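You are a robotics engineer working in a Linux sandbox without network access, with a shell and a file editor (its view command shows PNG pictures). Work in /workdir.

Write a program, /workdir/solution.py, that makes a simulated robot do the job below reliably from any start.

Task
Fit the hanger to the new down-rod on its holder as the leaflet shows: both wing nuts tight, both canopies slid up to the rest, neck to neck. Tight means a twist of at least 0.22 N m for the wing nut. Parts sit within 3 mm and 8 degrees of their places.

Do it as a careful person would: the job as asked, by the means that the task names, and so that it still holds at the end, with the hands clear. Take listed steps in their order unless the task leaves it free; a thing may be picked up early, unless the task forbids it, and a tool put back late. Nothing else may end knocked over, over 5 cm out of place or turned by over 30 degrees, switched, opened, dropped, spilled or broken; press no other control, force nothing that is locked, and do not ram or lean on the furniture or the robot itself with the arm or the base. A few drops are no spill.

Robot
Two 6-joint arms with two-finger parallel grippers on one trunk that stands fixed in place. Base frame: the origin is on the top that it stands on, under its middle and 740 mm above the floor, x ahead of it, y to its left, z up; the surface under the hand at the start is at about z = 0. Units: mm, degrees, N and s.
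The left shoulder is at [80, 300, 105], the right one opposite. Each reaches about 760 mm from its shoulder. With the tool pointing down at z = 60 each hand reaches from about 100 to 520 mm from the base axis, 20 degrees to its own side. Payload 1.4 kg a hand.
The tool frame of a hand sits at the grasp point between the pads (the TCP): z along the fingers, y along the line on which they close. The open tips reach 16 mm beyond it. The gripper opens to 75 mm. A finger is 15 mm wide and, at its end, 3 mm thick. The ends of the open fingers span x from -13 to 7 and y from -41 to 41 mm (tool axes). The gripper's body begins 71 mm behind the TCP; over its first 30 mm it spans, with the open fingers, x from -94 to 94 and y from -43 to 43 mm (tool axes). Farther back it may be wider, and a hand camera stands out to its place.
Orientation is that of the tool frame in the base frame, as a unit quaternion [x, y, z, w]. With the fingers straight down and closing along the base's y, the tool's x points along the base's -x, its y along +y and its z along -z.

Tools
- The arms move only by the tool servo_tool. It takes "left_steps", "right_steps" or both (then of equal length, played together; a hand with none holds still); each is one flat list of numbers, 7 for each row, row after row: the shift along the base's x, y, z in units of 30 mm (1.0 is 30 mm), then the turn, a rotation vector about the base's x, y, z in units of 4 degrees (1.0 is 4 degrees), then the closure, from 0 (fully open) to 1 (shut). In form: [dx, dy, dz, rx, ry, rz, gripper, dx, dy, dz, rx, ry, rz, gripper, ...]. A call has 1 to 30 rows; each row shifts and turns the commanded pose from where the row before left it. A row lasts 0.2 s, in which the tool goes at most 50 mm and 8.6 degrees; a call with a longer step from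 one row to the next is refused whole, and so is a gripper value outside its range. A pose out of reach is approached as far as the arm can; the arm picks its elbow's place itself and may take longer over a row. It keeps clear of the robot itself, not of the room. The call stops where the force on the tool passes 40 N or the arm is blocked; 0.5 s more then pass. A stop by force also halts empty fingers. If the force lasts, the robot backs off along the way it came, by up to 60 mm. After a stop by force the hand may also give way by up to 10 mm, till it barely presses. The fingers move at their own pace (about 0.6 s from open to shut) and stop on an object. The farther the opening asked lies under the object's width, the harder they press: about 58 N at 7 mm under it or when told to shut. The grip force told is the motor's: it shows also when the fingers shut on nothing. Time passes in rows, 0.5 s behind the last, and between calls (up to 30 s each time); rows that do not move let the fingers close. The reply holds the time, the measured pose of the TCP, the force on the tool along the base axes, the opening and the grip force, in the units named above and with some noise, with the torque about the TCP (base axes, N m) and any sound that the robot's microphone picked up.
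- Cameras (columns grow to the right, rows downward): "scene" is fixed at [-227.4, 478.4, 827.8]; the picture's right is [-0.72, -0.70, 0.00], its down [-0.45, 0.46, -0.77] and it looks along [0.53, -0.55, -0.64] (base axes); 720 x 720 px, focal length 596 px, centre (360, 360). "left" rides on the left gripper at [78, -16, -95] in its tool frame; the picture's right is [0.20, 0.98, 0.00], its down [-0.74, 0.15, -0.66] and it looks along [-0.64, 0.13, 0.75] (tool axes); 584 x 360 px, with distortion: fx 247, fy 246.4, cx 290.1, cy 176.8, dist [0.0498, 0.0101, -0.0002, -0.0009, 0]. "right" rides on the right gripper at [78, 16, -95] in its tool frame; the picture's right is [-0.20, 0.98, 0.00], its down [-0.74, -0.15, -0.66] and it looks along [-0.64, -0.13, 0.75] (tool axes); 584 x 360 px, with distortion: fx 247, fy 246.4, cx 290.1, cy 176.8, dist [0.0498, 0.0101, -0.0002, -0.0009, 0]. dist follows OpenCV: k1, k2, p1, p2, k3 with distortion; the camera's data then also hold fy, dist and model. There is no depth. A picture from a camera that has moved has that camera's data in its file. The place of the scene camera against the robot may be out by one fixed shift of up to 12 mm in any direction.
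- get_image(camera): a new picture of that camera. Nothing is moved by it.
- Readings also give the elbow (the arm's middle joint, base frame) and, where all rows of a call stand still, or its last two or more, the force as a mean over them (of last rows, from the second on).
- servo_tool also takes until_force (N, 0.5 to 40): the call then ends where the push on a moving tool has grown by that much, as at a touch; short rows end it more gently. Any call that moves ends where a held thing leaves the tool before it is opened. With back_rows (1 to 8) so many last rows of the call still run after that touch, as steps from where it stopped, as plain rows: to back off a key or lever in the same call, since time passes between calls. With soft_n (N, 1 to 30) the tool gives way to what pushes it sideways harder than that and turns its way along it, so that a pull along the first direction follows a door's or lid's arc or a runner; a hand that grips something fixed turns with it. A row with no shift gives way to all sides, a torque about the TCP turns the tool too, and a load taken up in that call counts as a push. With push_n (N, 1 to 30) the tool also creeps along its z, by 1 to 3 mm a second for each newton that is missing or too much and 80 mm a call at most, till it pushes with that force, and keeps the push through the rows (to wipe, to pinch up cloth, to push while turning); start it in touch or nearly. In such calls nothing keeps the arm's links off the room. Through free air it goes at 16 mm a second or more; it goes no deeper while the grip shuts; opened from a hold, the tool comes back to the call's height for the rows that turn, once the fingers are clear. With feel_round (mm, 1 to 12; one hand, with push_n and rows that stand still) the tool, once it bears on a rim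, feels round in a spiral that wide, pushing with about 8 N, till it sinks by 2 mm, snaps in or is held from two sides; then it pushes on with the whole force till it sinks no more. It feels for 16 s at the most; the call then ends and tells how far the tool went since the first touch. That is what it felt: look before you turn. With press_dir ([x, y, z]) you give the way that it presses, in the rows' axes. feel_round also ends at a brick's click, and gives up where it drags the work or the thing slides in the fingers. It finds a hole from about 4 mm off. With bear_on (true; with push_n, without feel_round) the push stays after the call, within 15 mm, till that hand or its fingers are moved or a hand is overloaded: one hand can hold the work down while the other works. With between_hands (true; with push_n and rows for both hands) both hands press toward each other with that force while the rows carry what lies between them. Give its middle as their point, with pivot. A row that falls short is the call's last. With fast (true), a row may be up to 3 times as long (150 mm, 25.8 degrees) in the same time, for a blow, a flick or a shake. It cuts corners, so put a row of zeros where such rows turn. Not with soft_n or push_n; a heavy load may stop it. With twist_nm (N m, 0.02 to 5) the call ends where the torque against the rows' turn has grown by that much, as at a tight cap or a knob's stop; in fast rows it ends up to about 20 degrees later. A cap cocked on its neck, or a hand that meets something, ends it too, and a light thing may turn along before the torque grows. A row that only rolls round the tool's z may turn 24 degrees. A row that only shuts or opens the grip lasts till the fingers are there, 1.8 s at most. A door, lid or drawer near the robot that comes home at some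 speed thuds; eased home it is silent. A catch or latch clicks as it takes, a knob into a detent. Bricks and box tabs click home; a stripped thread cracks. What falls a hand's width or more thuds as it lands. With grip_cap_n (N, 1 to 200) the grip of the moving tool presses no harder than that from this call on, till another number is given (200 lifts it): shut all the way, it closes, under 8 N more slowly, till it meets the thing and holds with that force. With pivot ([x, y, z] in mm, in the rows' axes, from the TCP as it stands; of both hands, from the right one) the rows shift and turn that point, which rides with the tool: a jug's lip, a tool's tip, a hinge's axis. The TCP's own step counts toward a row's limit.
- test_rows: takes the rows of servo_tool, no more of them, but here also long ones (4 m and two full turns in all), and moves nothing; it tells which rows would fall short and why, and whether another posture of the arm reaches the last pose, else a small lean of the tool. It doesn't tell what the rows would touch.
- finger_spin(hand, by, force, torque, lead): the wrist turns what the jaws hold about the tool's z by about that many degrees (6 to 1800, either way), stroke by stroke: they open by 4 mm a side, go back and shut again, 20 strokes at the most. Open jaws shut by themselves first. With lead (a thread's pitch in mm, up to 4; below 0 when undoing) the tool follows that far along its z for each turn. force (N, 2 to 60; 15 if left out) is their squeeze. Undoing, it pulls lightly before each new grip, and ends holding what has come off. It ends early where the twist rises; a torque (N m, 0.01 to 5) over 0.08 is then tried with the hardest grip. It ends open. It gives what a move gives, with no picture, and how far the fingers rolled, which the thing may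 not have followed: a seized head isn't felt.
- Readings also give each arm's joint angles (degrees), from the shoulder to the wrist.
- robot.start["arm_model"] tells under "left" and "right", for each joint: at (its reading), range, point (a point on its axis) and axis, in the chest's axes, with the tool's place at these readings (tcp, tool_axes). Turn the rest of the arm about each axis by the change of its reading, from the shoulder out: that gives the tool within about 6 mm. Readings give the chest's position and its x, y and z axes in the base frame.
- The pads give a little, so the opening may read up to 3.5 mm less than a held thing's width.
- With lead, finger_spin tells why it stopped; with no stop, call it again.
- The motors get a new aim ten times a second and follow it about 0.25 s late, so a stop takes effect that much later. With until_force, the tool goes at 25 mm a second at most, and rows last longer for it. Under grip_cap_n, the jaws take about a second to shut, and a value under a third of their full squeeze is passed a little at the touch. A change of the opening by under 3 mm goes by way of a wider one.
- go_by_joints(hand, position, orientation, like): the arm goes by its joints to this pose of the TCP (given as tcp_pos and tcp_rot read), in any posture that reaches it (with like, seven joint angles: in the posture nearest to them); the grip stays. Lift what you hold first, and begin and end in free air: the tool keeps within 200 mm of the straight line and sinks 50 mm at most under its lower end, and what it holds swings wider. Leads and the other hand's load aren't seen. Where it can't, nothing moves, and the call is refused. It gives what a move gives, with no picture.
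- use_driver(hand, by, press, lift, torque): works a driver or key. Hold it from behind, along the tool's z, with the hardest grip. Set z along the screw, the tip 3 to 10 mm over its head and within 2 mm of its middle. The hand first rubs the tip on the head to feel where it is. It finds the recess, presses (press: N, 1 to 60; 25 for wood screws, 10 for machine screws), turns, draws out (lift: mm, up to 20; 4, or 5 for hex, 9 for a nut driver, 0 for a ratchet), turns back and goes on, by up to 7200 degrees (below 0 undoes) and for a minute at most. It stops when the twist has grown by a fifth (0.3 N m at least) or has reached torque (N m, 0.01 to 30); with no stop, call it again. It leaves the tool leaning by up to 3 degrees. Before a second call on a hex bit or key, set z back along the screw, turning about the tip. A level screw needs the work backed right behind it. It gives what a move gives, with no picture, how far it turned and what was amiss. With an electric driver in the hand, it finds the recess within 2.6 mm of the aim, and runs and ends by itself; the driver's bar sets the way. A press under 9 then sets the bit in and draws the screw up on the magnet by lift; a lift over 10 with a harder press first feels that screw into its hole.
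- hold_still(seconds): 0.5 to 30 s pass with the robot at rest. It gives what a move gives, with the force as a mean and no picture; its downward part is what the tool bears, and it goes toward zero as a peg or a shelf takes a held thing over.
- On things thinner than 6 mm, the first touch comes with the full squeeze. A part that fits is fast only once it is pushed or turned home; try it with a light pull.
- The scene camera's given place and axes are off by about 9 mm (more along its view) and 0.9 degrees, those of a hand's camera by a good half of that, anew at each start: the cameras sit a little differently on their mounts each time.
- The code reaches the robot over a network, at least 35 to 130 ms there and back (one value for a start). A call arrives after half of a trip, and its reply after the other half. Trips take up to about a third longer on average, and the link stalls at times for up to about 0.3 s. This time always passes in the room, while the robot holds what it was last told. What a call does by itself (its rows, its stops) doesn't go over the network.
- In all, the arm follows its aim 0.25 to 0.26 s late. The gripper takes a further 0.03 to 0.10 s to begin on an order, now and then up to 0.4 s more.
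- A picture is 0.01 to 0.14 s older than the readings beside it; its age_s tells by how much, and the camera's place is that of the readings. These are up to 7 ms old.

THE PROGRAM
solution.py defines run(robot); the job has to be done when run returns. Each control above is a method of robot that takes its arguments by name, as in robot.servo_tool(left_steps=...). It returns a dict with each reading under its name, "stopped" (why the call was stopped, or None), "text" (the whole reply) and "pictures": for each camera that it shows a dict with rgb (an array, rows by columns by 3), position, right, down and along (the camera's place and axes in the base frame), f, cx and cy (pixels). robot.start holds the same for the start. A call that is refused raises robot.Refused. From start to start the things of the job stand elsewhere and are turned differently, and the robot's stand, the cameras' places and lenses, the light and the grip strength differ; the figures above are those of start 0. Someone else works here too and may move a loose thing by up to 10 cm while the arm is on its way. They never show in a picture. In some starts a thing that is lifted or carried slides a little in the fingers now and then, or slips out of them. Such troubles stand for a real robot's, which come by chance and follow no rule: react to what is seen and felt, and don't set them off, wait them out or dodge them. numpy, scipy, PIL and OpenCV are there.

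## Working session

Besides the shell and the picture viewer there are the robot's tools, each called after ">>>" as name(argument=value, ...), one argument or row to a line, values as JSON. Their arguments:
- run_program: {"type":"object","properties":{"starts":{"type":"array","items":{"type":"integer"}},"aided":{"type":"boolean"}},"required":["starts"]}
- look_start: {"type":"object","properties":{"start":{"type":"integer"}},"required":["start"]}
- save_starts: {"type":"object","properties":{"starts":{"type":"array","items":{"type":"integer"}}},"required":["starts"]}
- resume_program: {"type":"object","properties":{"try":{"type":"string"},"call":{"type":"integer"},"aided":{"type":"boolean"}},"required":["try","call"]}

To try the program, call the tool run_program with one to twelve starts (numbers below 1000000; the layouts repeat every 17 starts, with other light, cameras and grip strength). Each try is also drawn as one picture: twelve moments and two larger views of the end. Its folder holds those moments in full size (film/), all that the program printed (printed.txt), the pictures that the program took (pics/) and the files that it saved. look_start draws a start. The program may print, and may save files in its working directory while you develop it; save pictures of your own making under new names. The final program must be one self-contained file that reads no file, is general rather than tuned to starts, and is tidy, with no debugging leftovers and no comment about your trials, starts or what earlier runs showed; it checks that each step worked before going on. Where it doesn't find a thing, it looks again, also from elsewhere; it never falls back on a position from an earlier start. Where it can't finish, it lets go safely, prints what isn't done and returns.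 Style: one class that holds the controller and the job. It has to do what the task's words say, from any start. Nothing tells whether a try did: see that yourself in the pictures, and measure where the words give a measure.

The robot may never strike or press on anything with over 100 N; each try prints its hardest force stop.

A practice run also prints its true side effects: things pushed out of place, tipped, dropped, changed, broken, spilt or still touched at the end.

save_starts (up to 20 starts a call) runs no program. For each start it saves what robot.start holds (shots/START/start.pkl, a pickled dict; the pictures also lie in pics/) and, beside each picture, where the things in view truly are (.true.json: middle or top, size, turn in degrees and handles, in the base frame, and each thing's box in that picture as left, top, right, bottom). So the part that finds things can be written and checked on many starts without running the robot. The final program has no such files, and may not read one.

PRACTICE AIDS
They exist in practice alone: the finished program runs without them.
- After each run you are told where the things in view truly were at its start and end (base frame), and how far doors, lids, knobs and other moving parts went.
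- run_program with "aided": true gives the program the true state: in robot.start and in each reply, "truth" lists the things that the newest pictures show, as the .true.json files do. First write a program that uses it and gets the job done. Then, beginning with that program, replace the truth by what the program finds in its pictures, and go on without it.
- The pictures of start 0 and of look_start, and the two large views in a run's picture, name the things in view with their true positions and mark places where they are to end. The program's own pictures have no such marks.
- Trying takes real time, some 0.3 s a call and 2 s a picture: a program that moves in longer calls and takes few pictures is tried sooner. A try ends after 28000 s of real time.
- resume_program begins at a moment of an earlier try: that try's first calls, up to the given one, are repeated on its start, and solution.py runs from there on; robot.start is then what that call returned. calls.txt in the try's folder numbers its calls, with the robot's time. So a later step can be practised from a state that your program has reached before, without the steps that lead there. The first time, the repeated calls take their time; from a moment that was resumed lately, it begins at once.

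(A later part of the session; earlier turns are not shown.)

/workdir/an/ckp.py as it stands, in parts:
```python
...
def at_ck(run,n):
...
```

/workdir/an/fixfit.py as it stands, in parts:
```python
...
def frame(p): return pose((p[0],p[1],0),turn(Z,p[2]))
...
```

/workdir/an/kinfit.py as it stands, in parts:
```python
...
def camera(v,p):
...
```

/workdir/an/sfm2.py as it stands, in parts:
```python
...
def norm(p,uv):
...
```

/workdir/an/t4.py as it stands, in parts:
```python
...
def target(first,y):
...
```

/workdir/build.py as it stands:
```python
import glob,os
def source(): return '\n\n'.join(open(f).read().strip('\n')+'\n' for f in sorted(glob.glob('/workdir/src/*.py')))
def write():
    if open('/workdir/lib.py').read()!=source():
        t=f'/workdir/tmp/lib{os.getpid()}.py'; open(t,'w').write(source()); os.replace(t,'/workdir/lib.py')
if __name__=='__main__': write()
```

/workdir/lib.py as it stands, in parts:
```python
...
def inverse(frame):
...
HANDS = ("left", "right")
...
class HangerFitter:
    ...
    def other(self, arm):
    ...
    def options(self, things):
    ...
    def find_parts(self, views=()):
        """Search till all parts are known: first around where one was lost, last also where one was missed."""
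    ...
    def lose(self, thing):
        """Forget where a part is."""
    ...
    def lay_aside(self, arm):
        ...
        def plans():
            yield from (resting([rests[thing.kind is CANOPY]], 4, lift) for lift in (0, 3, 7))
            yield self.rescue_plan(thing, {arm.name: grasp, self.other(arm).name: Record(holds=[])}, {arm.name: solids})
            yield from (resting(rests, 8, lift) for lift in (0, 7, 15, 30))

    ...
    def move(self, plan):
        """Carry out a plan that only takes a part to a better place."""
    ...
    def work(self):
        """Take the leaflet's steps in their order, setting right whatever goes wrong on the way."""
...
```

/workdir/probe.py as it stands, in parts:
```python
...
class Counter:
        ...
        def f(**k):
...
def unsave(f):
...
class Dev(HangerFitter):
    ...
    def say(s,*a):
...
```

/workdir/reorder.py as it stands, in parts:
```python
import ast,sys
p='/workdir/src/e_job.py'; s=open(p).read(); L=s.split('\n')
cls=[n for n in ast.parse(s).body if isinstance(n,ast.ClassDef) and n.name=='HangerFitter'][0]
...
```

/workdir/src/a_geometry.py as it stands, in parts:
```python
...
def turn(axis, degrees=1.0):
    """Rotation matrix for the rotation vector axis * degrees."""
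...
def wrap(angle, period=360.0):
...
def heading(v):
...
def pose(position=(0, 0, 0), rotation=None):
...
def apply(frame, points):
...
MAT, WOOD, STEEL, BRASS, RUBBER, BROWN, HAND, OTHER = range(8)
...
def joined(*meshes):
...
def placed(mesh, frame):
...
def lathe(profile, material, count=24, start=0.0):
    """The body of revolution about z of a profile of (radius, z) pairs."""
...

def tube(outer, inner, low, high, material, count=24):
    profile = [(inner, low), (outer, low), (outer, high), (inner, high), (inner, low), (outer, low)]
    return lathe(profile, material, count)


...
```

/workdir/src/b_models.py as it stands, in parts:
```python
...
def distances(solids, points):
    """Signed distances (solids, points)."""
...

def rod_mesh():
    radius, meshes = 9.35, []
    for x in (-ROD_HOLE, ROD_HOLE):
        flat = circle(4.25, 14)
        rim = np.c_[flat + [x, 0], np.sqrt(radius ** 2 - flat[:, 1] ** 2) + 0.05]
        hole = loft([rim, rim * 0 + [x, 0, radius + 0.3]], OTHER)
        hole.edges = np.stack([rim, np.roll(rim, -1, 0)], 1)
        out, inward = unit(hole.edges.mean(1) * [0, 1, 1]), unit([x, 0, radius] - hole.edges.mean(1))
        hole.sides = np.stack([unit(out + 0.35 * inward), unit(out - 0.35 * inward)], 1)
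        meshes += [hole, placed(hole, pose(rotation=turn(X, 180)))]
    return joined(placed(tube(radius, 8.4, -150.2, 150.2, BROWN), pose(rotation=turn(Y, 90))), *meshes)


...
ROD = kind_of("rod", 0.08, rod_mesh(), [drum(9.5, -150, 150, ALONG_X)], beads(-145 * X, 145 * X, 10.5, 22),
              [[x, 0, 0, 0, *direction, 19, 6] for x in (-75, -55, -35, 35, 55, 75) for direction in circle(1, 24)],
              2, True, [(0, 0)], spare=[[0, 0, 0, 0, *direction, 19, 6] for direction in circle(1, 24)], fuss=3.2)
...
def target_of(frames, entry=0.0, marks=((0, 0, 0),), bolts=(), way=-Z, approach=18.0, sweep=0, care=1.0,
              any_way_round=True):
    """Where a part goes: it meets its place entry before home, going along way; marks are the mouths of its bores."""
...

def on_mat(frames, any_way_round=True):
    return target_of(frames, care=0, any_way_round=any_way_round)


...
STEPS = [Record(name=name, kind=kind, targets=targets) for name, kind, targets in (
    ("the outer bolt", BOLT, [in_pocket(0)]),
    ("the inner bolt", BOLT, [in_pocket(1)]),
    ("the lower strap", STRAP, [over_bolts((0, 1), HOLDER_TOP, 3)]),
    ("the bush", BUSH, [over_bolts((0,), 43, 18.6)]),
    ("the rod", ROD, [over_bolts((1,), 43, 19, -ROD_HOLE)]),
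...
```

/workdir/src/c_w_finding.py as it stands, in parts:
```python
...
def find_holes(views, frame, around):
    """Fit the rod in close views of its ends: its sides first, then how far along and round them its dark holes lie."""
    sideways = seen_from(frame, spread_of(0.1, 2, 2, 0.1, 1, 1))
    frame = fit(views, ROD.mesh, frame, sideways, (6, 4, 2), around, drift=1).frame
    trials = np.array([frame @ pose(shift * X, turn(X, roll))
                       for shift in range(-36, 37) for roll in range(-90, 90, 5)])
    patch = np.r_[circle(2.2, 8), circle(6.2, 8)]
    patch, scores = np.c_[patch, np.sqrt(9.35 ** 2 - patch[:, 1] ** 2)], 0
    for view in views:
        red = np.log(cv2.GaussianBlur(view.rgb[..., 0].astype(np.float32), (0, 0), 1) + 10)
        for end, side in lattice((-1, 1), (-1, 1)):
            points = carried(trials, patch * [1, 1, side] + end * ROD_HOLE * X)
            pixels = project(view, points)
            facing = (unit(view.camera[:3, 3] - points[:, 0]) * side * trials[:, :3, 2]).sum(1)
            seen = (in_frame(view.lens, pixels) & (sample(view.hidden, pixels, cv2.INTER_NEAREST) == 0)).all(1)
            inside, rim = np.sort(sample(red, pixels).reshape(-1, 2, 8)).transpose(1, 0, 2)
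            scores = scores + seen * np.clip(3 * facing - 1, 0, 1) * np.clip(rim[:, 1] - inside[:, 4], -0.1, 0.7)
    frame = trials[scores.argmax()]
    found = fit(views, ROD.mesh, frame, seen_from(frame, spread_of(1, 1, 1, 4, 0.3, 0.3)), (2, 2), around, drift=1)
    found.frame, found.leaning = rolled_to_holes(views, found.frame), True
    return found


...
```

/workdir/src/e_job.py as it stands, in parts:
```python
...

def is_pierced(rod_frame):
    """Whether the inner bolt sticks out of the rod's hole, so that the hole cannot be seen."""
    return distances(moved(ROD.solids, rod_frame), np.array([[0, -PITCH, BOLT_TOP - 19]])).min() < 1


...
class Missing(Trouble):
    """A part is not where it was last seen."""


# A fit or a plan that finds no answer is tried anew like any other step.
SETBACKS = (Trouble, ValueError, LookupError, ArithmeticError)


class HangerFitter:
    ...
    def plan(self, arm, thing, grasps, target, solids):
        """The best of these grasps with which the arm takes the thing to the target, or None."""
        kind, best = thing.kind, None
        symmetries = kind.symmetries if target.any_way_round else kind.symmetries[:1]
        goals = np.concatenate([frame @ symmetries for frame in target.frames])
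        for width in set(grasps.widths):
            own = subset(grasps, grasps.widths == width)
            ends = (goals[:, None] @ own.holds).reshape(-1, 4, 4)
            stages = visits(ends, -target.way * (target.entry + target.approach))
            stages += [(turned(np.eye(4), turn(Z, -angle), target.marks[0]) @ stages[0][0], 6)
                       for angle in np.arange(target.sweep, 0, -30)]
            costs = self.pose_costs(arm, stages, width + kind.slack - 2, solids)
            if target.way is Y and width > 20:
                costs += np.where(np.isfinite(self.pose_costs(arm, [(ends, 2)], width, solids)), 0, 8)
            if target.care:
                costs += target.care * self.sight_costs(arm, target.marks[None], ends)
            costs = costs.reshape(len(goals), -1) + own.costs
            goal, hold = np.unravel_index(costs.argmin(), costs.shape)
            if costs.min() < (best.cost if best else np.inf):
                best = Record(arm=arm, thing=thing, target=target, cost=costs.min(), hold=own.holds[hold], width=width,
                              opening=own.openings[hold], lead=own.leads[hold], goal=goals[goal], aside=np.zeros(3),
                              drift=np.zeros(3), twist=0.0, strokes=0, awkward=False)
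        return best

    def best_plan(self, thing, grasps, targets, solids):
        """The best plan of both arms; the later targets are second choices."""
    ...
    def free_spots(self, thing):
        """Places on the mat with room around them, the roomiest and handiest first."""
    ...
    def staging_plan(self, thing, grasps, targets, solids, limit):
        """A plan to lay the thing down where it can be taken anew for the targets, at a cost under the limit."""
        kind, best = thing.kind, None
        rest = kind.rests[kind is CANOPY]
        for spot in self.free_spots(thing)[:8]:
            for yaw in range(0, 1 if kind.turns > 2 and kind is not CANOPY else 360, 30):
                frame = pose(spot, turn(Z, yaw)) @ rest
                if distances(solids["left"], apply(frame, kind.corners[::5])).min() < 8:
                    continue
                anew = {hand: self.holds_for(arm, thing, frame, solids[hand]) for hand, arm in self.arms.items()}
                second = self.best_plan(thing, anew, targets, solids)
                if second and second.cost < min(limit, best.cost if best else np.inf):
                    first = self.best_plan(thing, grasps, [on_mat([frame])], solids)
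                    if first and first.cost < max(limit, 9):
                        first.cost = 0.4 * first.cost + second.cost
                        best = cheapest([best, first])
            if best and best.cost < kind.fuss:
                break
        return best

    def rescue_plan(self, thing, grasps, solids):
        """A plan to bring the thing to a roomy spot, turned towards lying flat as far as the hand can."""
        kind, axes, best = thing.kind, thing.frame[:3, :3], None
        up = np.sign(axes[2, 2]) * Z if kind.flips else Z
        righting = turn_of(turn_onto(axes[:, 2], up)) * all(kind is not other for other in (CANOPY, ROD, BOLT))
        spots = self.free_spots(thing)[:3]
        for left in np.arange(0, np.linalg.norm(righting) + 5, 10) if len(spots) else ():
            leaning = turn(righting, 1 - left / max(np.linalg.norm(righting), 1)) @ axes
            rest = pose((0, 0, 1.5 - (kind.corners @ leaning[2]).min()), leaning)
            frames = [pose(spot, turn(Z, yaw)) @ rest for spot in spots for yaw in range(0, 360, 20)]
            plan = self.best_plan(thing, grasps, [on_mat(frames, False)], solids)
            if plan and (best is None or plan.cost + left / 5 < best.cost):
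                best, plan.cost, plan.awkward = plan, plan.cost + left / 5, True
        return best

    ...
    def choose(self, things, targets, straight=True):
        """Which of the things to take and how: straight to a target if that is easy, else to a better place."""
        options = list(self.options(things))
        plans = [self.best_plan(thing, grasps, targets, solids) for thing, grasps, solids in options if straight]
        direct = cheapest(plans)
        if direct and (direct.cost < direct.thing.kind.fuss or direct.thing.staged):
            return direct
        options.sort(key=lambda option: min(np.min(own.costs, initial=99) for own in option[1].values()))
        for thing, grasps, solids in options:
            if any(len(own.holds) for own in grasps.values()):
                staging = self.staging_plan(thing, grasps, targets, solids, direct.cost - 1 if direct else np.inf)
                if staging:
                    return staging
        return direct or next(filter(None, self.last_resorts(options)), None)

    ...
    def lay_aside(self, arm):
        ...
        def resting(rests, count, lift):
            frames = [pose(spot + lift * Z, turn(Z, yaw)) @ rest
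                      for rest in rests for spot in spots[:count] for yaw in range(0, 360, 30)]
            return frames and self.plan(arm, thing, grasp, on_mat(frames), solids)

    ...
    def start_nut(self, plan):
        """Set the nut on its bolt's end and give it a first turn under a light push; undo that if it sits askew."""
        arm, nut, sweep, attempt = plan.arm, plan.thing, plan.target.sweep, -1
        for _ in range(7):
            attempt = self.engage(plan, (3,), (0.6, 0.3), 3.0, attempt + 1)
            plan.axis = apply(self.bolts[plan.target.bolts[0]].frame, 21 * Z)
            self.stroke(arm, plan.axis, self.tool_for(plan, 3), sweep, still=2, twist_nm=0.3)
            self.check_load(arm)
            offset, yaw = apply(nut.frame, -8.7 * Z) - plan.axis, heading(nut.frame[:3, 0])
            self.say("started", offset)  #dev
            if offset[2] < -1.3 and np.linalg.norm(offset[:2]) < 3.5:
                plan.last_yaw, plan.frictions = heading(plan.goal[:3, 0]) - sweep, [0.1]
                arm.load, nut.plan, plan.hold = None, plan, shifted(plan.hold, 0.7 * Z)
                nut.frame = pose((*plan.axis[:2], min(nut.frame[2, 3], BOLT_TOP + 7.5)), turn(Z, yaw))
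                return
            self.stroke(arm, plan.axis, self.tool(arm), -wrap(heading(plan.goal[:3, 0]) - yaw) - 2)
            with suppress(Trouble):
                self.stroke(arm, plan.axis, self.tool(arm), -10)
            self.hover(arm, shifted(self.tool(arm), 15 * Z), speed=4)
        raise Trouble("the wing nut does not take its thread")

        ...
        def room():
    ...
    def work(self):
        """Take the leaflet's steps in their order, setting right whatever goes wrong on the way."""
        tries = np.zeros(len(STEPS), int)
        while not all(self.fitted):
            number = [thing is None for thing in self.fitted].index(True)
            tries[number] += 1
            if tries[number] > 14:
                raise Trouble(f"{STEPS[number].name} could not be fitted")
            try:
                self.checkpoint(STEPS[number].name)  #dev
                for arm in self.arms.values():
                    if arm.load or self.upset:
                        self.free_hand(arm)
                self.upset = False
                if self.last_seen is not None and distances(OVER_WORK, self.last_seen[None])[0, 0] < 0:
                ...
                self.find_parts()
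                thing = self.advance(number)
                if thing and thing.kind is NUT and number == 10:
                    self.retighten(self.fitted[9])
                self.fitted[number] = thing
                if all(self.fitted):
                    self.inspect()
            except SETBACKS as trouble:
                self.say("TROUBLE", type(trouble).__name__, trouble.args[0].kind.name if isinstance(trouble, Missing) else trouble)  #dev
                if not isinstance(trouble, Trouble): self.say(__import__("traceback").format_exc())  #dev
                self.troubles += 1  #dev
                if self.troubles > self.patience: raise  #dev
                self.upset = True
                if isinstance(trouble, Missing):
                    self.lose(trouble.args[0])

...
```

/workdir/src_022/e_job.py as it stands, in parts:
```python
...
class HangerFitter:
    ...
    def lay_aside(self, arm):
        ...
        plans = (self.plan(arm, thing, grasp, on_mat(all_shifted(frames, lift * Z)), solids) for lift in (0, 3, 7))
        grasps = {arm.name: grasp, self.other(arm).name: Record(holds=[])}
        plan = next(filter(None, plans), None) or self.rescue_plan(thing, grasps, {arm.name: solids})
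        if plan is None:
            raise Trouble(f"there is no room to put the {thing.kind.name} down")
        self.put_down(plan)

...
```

```bash
cd /workdir && python - <<'E'
def sub(f,a,b,n=1):
    s=open(f).read(); assert s.count(a)>=1,(f,a); open(f,'w').write(s.replace(a,b,n))
sub('src/a_geometry.py','''def tube(outer, inner, low, high, material, count=24):
    profile = [(inner, low), (outer, low), (outer, high), (inner, high), (inner, low), (outer, low)]
    return lathe(profile, material, count)''','''def tube(outer, inner, low, high, material, count=24, sections=1):
    wall = [(outer, z) for z in np.linspace(low, high, sections + 1)]
    return lathe([(inner, low), *wall, (inner, high), (inner, low), (outer, low)], material, count)''')
sub('src/b_models.py','''    return joined(placed(tube(radius, 8.4, -150.2, 150.2, BROWN), pose(rotation=turn(Y, 90))), *meshes)''','''    return joined(placed(tube(radius, 8.4, -150.2, 150.2, BROWN, sections=6), pose(rotation=turn(Y, 90))), *meshes)''')
sub('src/b_models.py','''def rod_mesh():
''','''def rod_mesh():
    """The rod in short sections, so that its sides count even where one end lies behind the camera."""
''')
sub('src/b_models.py','''def on_mat(frames, any_way_round=True):
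    return target_of(frames, care=0, any_way_round=any_way_round)''','''def on_mat(kind, frames, solids, any_way_round=True):
    """Those of the frames at which the part has room."""
    roomy = [frame for frame in frames if distances(solids, apply(frame, kind.surface[::20])).min() > 8]
    return target_of(roomy, care=0, any_way_round=any_way_round)''')
E='src/e_job.py'
sub(E,'''                frame = pose(spot, turn(Z, yaw)) @ rest
                if distances(solids["left"], apply(frame, kind.corners[::5])).min() < 8:
                    continue
''','''                frame = pose(spot, turn(Z, yaw)) @ rest
                place = on_mat(kind, [frame], solids["left"])
                if not place.frames:
                    continue
''')
sub(E,'[on_mat([frame])]','[place]')
sub(E,'[on_mat(frames, False)]','[on_mat(kind, frames, solids["left"], False)]')
sub(E,'return frames and self.plan(arm, thing, grasp, on_mat(frames), solids)','return self.plan(arm, thing, grasp, on_mat(thing.kind, frames, solids), solids)')
sub(E,'''        kind, best = thing.kind, None
        symmetries =''','''        if not target.frames:
            return None
        kind, best = thing.kind, None
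        symmetries =''')
sub(E,'''    def rescue_plan(''','''    def righting_plan(self, rod, grasps, solids):
        """A plan to lift a rod that has rolled and to set it down with its holes as near upright as the hand can."""
        roll, yaw = roll_of(rod.frame), heading(rod.frame[:3, 0])
        here = [pose(rod.frame[:3, 3] * [1, 1, 0], turn(Z, yaw))]
        elsewhere = [pose(spot, turn(Z, yaw + more)) for spot in self.free_spots(rod)[:3] for more in range(0, 360, 30)]
        for part in np.sign(wrap(roll, 180)) * np.arange(min(abs(wrap(roll, 180)), 38), 7, -4):
            rest = ROD.rests[0] @ pose(rotation=turn(X, roll - part))
            targets = [on_mat(ROD, [place @ rest for place in places], solids["left"], False)
                       for places in (here, elsewhere)]
            plan = self.best_plan(rod, grasps, targets, solids)
            if plan and plan.cost < 5:
                return plan
        return None

    def rescue_plan(''')
sub(E,'''        if direct and (direct.cost < direct.thing.kind.fuss or direct.thing.staged):''','''        if direct and (direct.cost < direct.thing.kind.fuss or direct.thing.staged and not has_rolled(direct.thing)):''')
sub(E,'''                if staging:
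                    return staging
''','''                staging = staging or has_rolled(thing) and self.righting_plan(thing, grasps, solids)
                if staging:
                    return staging
''')
sub(E,'''def is_pierced(''','''def roll_of(rod_frame):
    return np.degrees(np.arctan2(rod_frame[2, 1], rod_frame[2, 2]))


def has_rolled(thing):
    return thing.kind is ROD and abs(wrap(roll_of(thing.frame), 180)) > 10


def is_pierced(''')
sub(E,'np.linalg.norm(offset[:2]) < 3.5','np.linalg.norm(offset[:2]) < 5')
sub(E,'if tries[number] > 14:','if tries[number] > 20:')
sub('src/c_w_finding.py','''    patch, scores = np.c_[patch, np.sqrt(9.35 ** 2 - patch[:, 1] ** 2)], 0
''','''    patch = np.c_[patch, np.sqrt(9.35 ** 2 - patch[:, 1] ** 2)]
    scores = -np.linalg.norm(trials[:, :3, 3] - frame[:3, 3], axis=1) / 500
''')
E
python build.py && cat > an/t73.py <<'E'
from ckp import *
for roll in map(float,sys.argv[1:]):
    s=at_ck('025_start1023',280); v=unsave('/workdir/runs/025_start1023/v0280.pk'); s.things=v.things; s.searching=False
    s.fitted=[next((t for t in s.things if f and t.kind is f.kind and np.linalg.norm(t.frame-f.frame)<3),None) for f in s.fitted]
    rod,=[t for t in s.things if t.kind is ROD]; rod.frame=rod.frame@pose(rotation=turn(X,roll-roll_of(rod.frame))); o=[]
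    for k in range(6):
        t0=time.time(); p=s.choose([rod],STEPS[4].targets)
        lean=lambda T:np.degrees(np.arcsin(T[2,1]))
        o.append(f'roll{roll_of(rod.frame):.0f} {p.arm.name[0]}{p.cost:.1f} lean {lean(rod.frame@p.hold):.0f}>{lean(p.goal@p.hold):.0f} to{p.goal[:2,3].round()} {time.time()-t0:.0f}s')
        if p.target.entry: break
        rod.frame=p.goal; rod.staged=True
    print(' | '.join(o),flush=True)
E
cd an; (python t73.py -38 88 15 > ../tmp/p1.txt 2>&1 & python t73.py -65 25 130 > ../tmp/p2.txt 2>&1; wait); cat ../tmp/p[12].txt;  python show.py 025_start1023 280 788 800 813 full s=560 c=2
```

```text
roll-38 l1.2 lean 8>-18 to[ -38. -541.] 7s | roll-12 l2.6 lean 12>0 to[   0. -199.] 0s
roll88 r0.7 lean 13>-17 to[ -38. -541.] 7s | roll58 r0.7 lean 13>-17 to[ -38. -541.] 6s | roll28 l3.0 lean -13>15 to[   0. -199.] 0s
roll15 l2.7 lean -15>0 to[   0. -199.] 0s
roll-65 l1.0 lean 5>-17 to[ -38. -541.] 7s | roll-43 l1.1 lean 13>-17 to[ -38. -541.] 7s | roll-13 l2.6 lean 13>0 to[   0. -199.] 0s
roll25 l2.9 lean -10>15 to[   0. -199.] 0s
roll130 l1.0 lean 5>-17 to[ -38. -541.] 7s | roll152 r2.5 lean -13>15 to[ -60. -560.] 2s | roll180 l2.5 lean -0>-0 to[   0. -199.] 0s
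```

View /workdir/tmp/a.png

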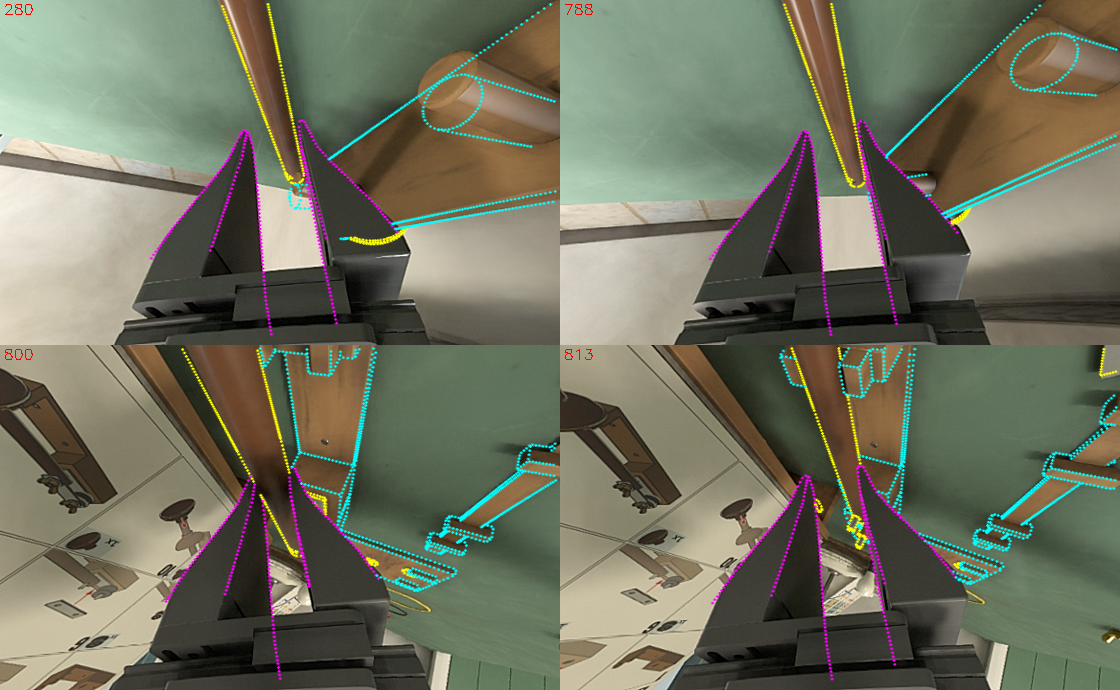

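```bash
cd /workdir && python - <<'E'
def sub(f,a,b,n=1):
    s=open(f).read(); assert s.count(a)>=1,(f,a); open(f,'w').write(s.replace(a,b,n))
sub('src/e_job.py','''            yield self.rescue_plan(thing, {arm.name: grasp, self.other(arm).name: Record(holds=[])}, {arm.name: solids})
''','''            grasps = {arm.name: grasp, self.other(arm).name: Record(holds=[])}
            yield self.rescue_plan(thing, grasps, dict.fromkeys(HANDS, solids))
''')
sub('probe.py','>2500:','>3300:')
E
python build.py; echo "025_start1023 280" > resume.txt; cat > solution.py <<'E'
import sys; sys.path.insert(0,'/workdir')
from probe import *
import lib,traceback
class T(Dev):
    def advance(s,number):
        if number>4: raise RuntimeError('rod done')
        return super().advance(number)
def run(robot):
    s=T(robot); s.troubles=0; s.patience=5; s.test_push=0; s.misses=[]
    try:
        s.find_parts(); true_roll=lib.roll_of
        rod,=[t for t in s.things if t.kind is ROD]
        lib.roll_of=lambda f:true_roll(f)
        for k in range(2):
            rod.frame=rod.frame@pose(rotation=turn(X,90))
            (thing,grasps,solids),=s.options([rod]); p=s.righting_plan(rod,grasps,solids)
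            back=pose(rotation=turn(X,-90)); rod.frame=rod.frame@back; p.goal=p.goal@back; p.hold=inverse(back)@p.hold
            s.move(p); s.say('NOW',roll_of(rod.frame),[t.get('tilt') for t in s.robot.now if 'rod' in t['name']])
        s.lose(rod); s.work()
    except Exception: s.say(traceback.format_exc()); print(traceback.format_exc()[-300:])
E
```

```text
(no output)
```

>>> resume_program(
  try="025_start1023",
  call=280,
  aided=true,
)

```text
start 1023: the program ran to its end; ended at 595 s after 43 calls; force stops 0; side effects: none; picture: runs/026_start1023/film.png
truly, at the start (base frame, mm): hanger bolt middle [248.0, 262.0, 21.0], turned -30.0 degrees; hanger bolt middle [361.0, 518.0, 29.0], turned 29.0 degrees; hanger strap middle [408.0, 216.0, 2.0], turned -103.0 degrees; new down-rod middle [313.0, -259.0, 9.0], turned -26.0 degrees; brass bush middle [360.0, 303.0, 9.0], turned -158.0 degrees; rubber reel middle [451.0, 482.0, 17.0], turned 80.0 degrees; hanger strap middle [363.0, 79.0, 3.0], turned -61.0 degrees; wide washer middle [379.0, 475.0, 9.0], turned -66.0 degrees; wide washer middle [320.0, 455.0, 9.0], turned -95.0 degrees; new canopy middle [141.0, 11.0, 26.0], turned -98.0 degrees; new canopy middle [594.0, -340.0, 26.0], turned 134.0 degrees; wing nut middle [111.0, 505.0, 9.0], turned 81.0 degrees; wing nut middle [599.0, 424.0, 9.0], turned -6.0 degrees; yellow test lead middle [287.0, 700.0, 3.0]; yellow plug middle [399.0, 642.0, 7.0], turned -90.0 degrees; yellow plug middle [399.0, 758.0, 7.0], turned -90.0 degrees
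truly, at the end (base frame, mm): hanger bolt middle [460.0, 314.0, 56.0], turned -30.0 degrees; hanger bolt middle [460.0, 250.0, 56.0], turned -30.0 degrees; hanger strap middle [461.0, 283.0, 42.0], turned 90.0 degrees; new down-rod middle [411.0, -231.0, 9.0], turned -57.0 degrees; brass bush middle [460.0, 314.0, 53.0], turned 20.0 degrees; rubber reel middle [451.0, 482.0, 17.0], turned 80.0 degrees; hanger strap middle [363.0, 79.0, 3.0], turned -61.0 degrees; wide washer middle [379.0, 475.0, 9.0], turned -66.0 degrees; wide washer middle [320.0, 455.0, 9.0], turned -95.0 degrees; new canopy middle [141.0, 11.0, 26.0], turned -98.0 degrees; new canopy middle [594.0, -340.0, 26.0], turned 134.0 degrees; wing nut middle [111.0, 505.0, 9.0], turned 81.0 degrees; wing nut middle [599.0, 424.0, 9.0], turned -6.0 degrees; yellow test lead middle [287.0, 700.0, 3.0]; yellow plug middle [399.0, 642.0, 7.0], turned -90.0 degrees; hanger leaflet middle [606.0, 150.0, 214.0], turned -90.0 degrees
ent call last):
  File "solution.py", line 17, in run
    back=pose(rotation=turn(X,-90)); rod.frame=rod.frame@back; p.goal=p.goal@back; p.hold=inverse(back)@p.hold
                                                                      ^^^^^^
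AttributeError: 'NoneType' object has no attribute 'goal'
```

```bash
cd /workdir; python lg.py 026_start1023 280 400 "PLAN|TROUBLE|refine rod|grip|found|doubt|roll|NOW|ROLL" | cut -c1-2500
```

```text
290 doubtful rod [-49.94 -548.73 9.49] 0.94 0.67 F | 298 found rod [-50.54 -548.75 9.91] 0.93 T | 298 PLAN rod right 1.6 0.0 F 19.0 [0. 0. 1.] [-50.54 -548.75 9.65] 0 | 301 refine rod T 0.95 110 [-0.03 0.05 0.09 0.15 0.14 0.4 ] [-50.56 -548.76 10. ] T(-50 -547 10) E(-0.6 -1.8 -0.0) | 303 refine rod T 0.93 107 [-0.26 -0.14 -0.2 0.14 0.29 0.1 ] [-50.68 -548.83 9.93] T(-50 -547 10) E(-0.7 -1.8 -0.1) | 308 grip T [(0.99, 84)] [-0.12 0.15 0.3 -0.09 0. 0.12] | 310 grip T [(0.94, 82)] [-0.24 0.09 0.77 -0.01 1.7 0.19] | 315 refine rod T 0.86 113 [1.82 1.23 0.06 -0.29 -0.32 -0.13] [-48.89 -547.68 9.65] T(-49 -545 9) E(0.1 -2.7 0.7) | 323 roll [-0.13 1.69 0.01 48.9 -74.73 0.36] 0.93 89.38 | 323 NOW -89.38 [90]
```

```bash
cd /workdir && sed -i 's/        for k in range(2):/        for k in range(2):\n            if abs(wrap(roll_of(rod.frame),180))>75: break/' solution.py && sed -n 12,18p solution.py
```

```text
        rod,=[t for t in s.things if t.kind is ROD]
        lib.roll_of=lambda f:true_roll(f)
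        for k in range(2):
            if abs(wrap(roll_of(rod.frame),180))>75: break
            rod.frame=rod.frame@pose(rotation=turn(X,90))
            (thing,grasps,solids),=s.options([rod]); p=s.righting_plan(rod,grasps,solids)
            back=pose(rotation=turn(X,-90)); rod.frame=rod.frame@back; p.goal=p.goal@back; p.hold=inverse(back)@p.hold
```

>>> resume_program(
  try="025_start1023",
  call=280,
  aided=true,
)

```text
start 1023: the program ran to its end; ended at 791 s after 141 calls; force stops 0; side effects: none; picture: runs/027_start1023/film.png
truly, at the start (base frame, mm): hanger bolt middle [248.0, 262.0, 21.0], turned -30.0 degrees; hanger bolt middle [361.0, 518.0, 29.0], turned 29.0 degrees; hanger strap middle [408.0, 216.0, 2.0], turned -103.0 degrees; new down-rod middle [313.0, -259.0, 9.0], turned -26.0 degrees; brass bush middle [360.0, 303.0, 9.0], turned -158.0 degrees; rubber reel middle [451.0, 482.0, 17.0], turned 80.0 degrees; hanger strap middle [363.0, 79.0, 3.0], turned -61.0 degrees; wide washer middle [379.0, 475.0, 9.0], turned -66.0 degrees; wide washer middle [320.0, 455.0, 9.0], turned -95.0 degrees; new canopy middle [141.0, 11.0, 26.0], turned -98.0 degrees; new canopy middle [594.0, -340.0, 26.0], turned 134.0 degrees; wing nut middle [111.0, 505.0, 9.0], turned 81.0 degrees; wing nut middle [599.0, 424.0, 9.0], turned -6.0 degrees; yellow test lead middle [287.0, 700.0, 3.0]; yellow plug middle [399.0, 642.0, 7.0], turned -90.0 degrees; yellow plug middle [399.0, 758.0, 7.0], turned -90.0 degrees
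truly, at the end (base frame, mm): hanger bolt middle [460.0, 250.0, 56.0], turned -30.0 degrees; hanger strap middle [461.0, 282.0, 42.0], turned 90.0 degrees; new down-rod middle [461.0, 114.0, 53.0], turned -90.0 degrees; brass bush middle [460.0, 314.0, 53.0], turned 19.0 degrees; rubber reel middle [451.0, 482.0, 17.0], turned 80.0 degrees; hanger strap middle [363.0, 79.0, 3.0], turned -61.0 degrees; wide washer middle [379.0, 475.0, 9.0], turned -66.0 degrees; wide washer middle [320.0, 455.0, 9.0], turned -95.0 degrees; new canopy middle [141.0, 11.0, 26.0], turned -98.0 degrees; new canopy middle [594.0, -340.0, 26.0], turned 134.0 degrees; wing nut middle [111.0, 505.0, 9.0], turned 81.0 degrees; wing nut middle [599.0, 424.0, 9.0], turned -6.0 degrees; hanger leaflet middle [606.0, 150.0, 214.0], turned -90.0 degrees; yellow plug middle [399.0, 642.0, 7.0], turned -90.0 degrees
0, in run
    s.lose(rod); s.work()
                 ~~~~~~^^
  File "/workdir/lib.py", line 2989, in work
    thing = self.advance(number)
  File "solution.py", line 6, in advance
    if number>4: raise RuntimeError('rod done')
                 ^^^^^^^^^^^^^^^^^^^^^^^^^^^^^^
RuntimeError: rod done
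```

```bash
cd /workdir; python lg.py 027_start1023 280 500 "PLAN|TROUBLE|found|doubt|roll|NOW|ROLL|try|seated" | cut -c1-2500; cd an; (timeout 560 python plantest.py 0 1 3 4 5 6 7 8 9 > ../tmp/p1.txt 2>&1 &  timeout 560 python plantest.py 2 10 11 12 13 14 15 16 > ../tmp/p2.txt 2>&1; wait); cat ../tmp/p1.txt ../tmp/p2.txt | sed 's/\[AWK[^]]*\]/A/g' | cut -c1-200
```

```text
290 doubtful rod [-49.91 -548.71 9.48] 0.94 0.67 F | 298 found rod [-50.52 -548.71 9.83] 0.94 T | 298 PLAN rod right 1.26 0.0 F 19.0 [0. 0. 1.] [-50.52 -548.71 9.65] 0 | 324 roll [0.1 1.11 -0.6 47.87 -74. 0.51] 0.92 88.25 | 324 NOW -88.25 [90] | 335 doubtful rod [-50.19 -547.64 9.48] 0.93 0.61 F | 343 found rod [-50.51 -547.75 9.38] 0.94 T | 343 PLAN rod right 0.87 0.0 F 19.0 [0. 0. 1.] [-50.51 -547.75 9.65] 0 | 367 roll [-0.01 0.95 0.61 36.62 -54.92 0.57] 0.91 65.87 | 367 PLAN rod left 2.1 0.0 F 19.0 [0. 0. 1.] [-50.56 -546.85 9.65] 0 | 394 roll [0.94 -1.68 0.26 -12.68 19.46 0.25] 0.94 23.47 | 394 PLAN rod left 2.9 33.5 F 19.0 [0. 0. 1.] [0. -199.2 52.5] 0 | 411 try 0 d 3.75 off 2.32 | 421 seated? 0.9 0.33 0.34
0 bolt l4.7>A|bush l2.2>|WAY nopy r0.5> 6.2
1  nut l0.4>A|nopy r1.8> 6.6
3 rod r2.6>| nut l0.6>A| nut l4.5|nopy r1.7>|nopy r2.2>A 9.3
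4 bolt l4.2|trap l4.9|nopy r3.7> 5.0
5 WAY nopy r1.2>|WAY reel l0.6> 6.9
6 WAY nopy r1.1>|WAY  nut l1.2>A|rod r1.1>|nopy l2.2> 10.7
7 bolt r4.2|WAY nopy r1.7>|reel r4.1|nopy r1.4>|nopy r4.7>|nopy r4.4* 8.2
8 WAY nopy r1.9>| nut l4.6 6.5
9  nut l0.1>A|nopy r1.7>|nopy r11.8>A 6.6
2 bolt l5.1|bush l2.1>|WAY nopy r0.4>|SHOVE r-2.2 way[-1. -0.  0.] z[ 0. -0. -1.] at[-135.6 -153.5   22. ]| nut r15.8>(19s)A| nut l4.0>(19s)A|nopy r5.3 45.9
10 WAY nopy r1.3>| nut r0.2>A|nopy r4.6>|nopy r4.4* 6.5
11 bolt l4.2|WAY nopy r0.4>| nut l4.8> 7.6
12 reel l1.1>A| nut l7.0*|nopy r1.4> 5.0
13 WAY nopy r2.1>|nopy r2.1>|nopy l1.5> 8.8
14 bolt l4.3|nopy r3.2>|nopy r4.1 4.7
15 bolt l5.1|WAY nopy r0.4>|reel l0.7>A|SHOVE r-2.1 way[ 0.93 -0.36  0.  ] z[-0.  0. -1.] at[-150.79  -27.44   22.  ]| nut l2.8>| nut l3.1> 13.0
16 rod r1.1>|nopy r3.2>|nopy r0.4> 7.0
```

```bash
cd /workdir && python - <<'E'
def sub(f,a,b,n=1):
    s=open(f).read(); assert s.count(a)>=1,(f,a); open(f,'w').write(s.replace(a,b,n))
E='src/e_job.py'
sub(E,'''    """A part is not where it was last seen."""
''','''    """A part is not where it was last seen."""

    def __init__(self, thing):
        super().__init__(f"the {thing.kind.name} is not where it should be")
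        self.thing = thing
''')
sub(E,'self.lose(trouble.args[0])','self.lose(trouble.thing)')
sub(E,'trouble.args[0].kind.name if isinstance(trouble, Missing) else trouble)','trouble)')
sub(E,'''                self.upset = True
''','''                print(f"Setback with {STEPS[number].name}: {trouble}.")
                self.upset = True
''')
E
python build.py && python final.py && python chk.py final_solution.py | tail -5; cp final_solution.py solution.py; rm -rf src_028; cp -r src src_028; cp final_solution.py final_028.py; wc -l solution.py; grep -n "say\|#dev\|open(" solution.py | head; python -c "import solution"
```

```text
unused globals {'on_thread', 'run'}
self? set()
unused methods set()
rec? {'found.append', 'grasps.values'}
long lines []
3013 solution.py
```

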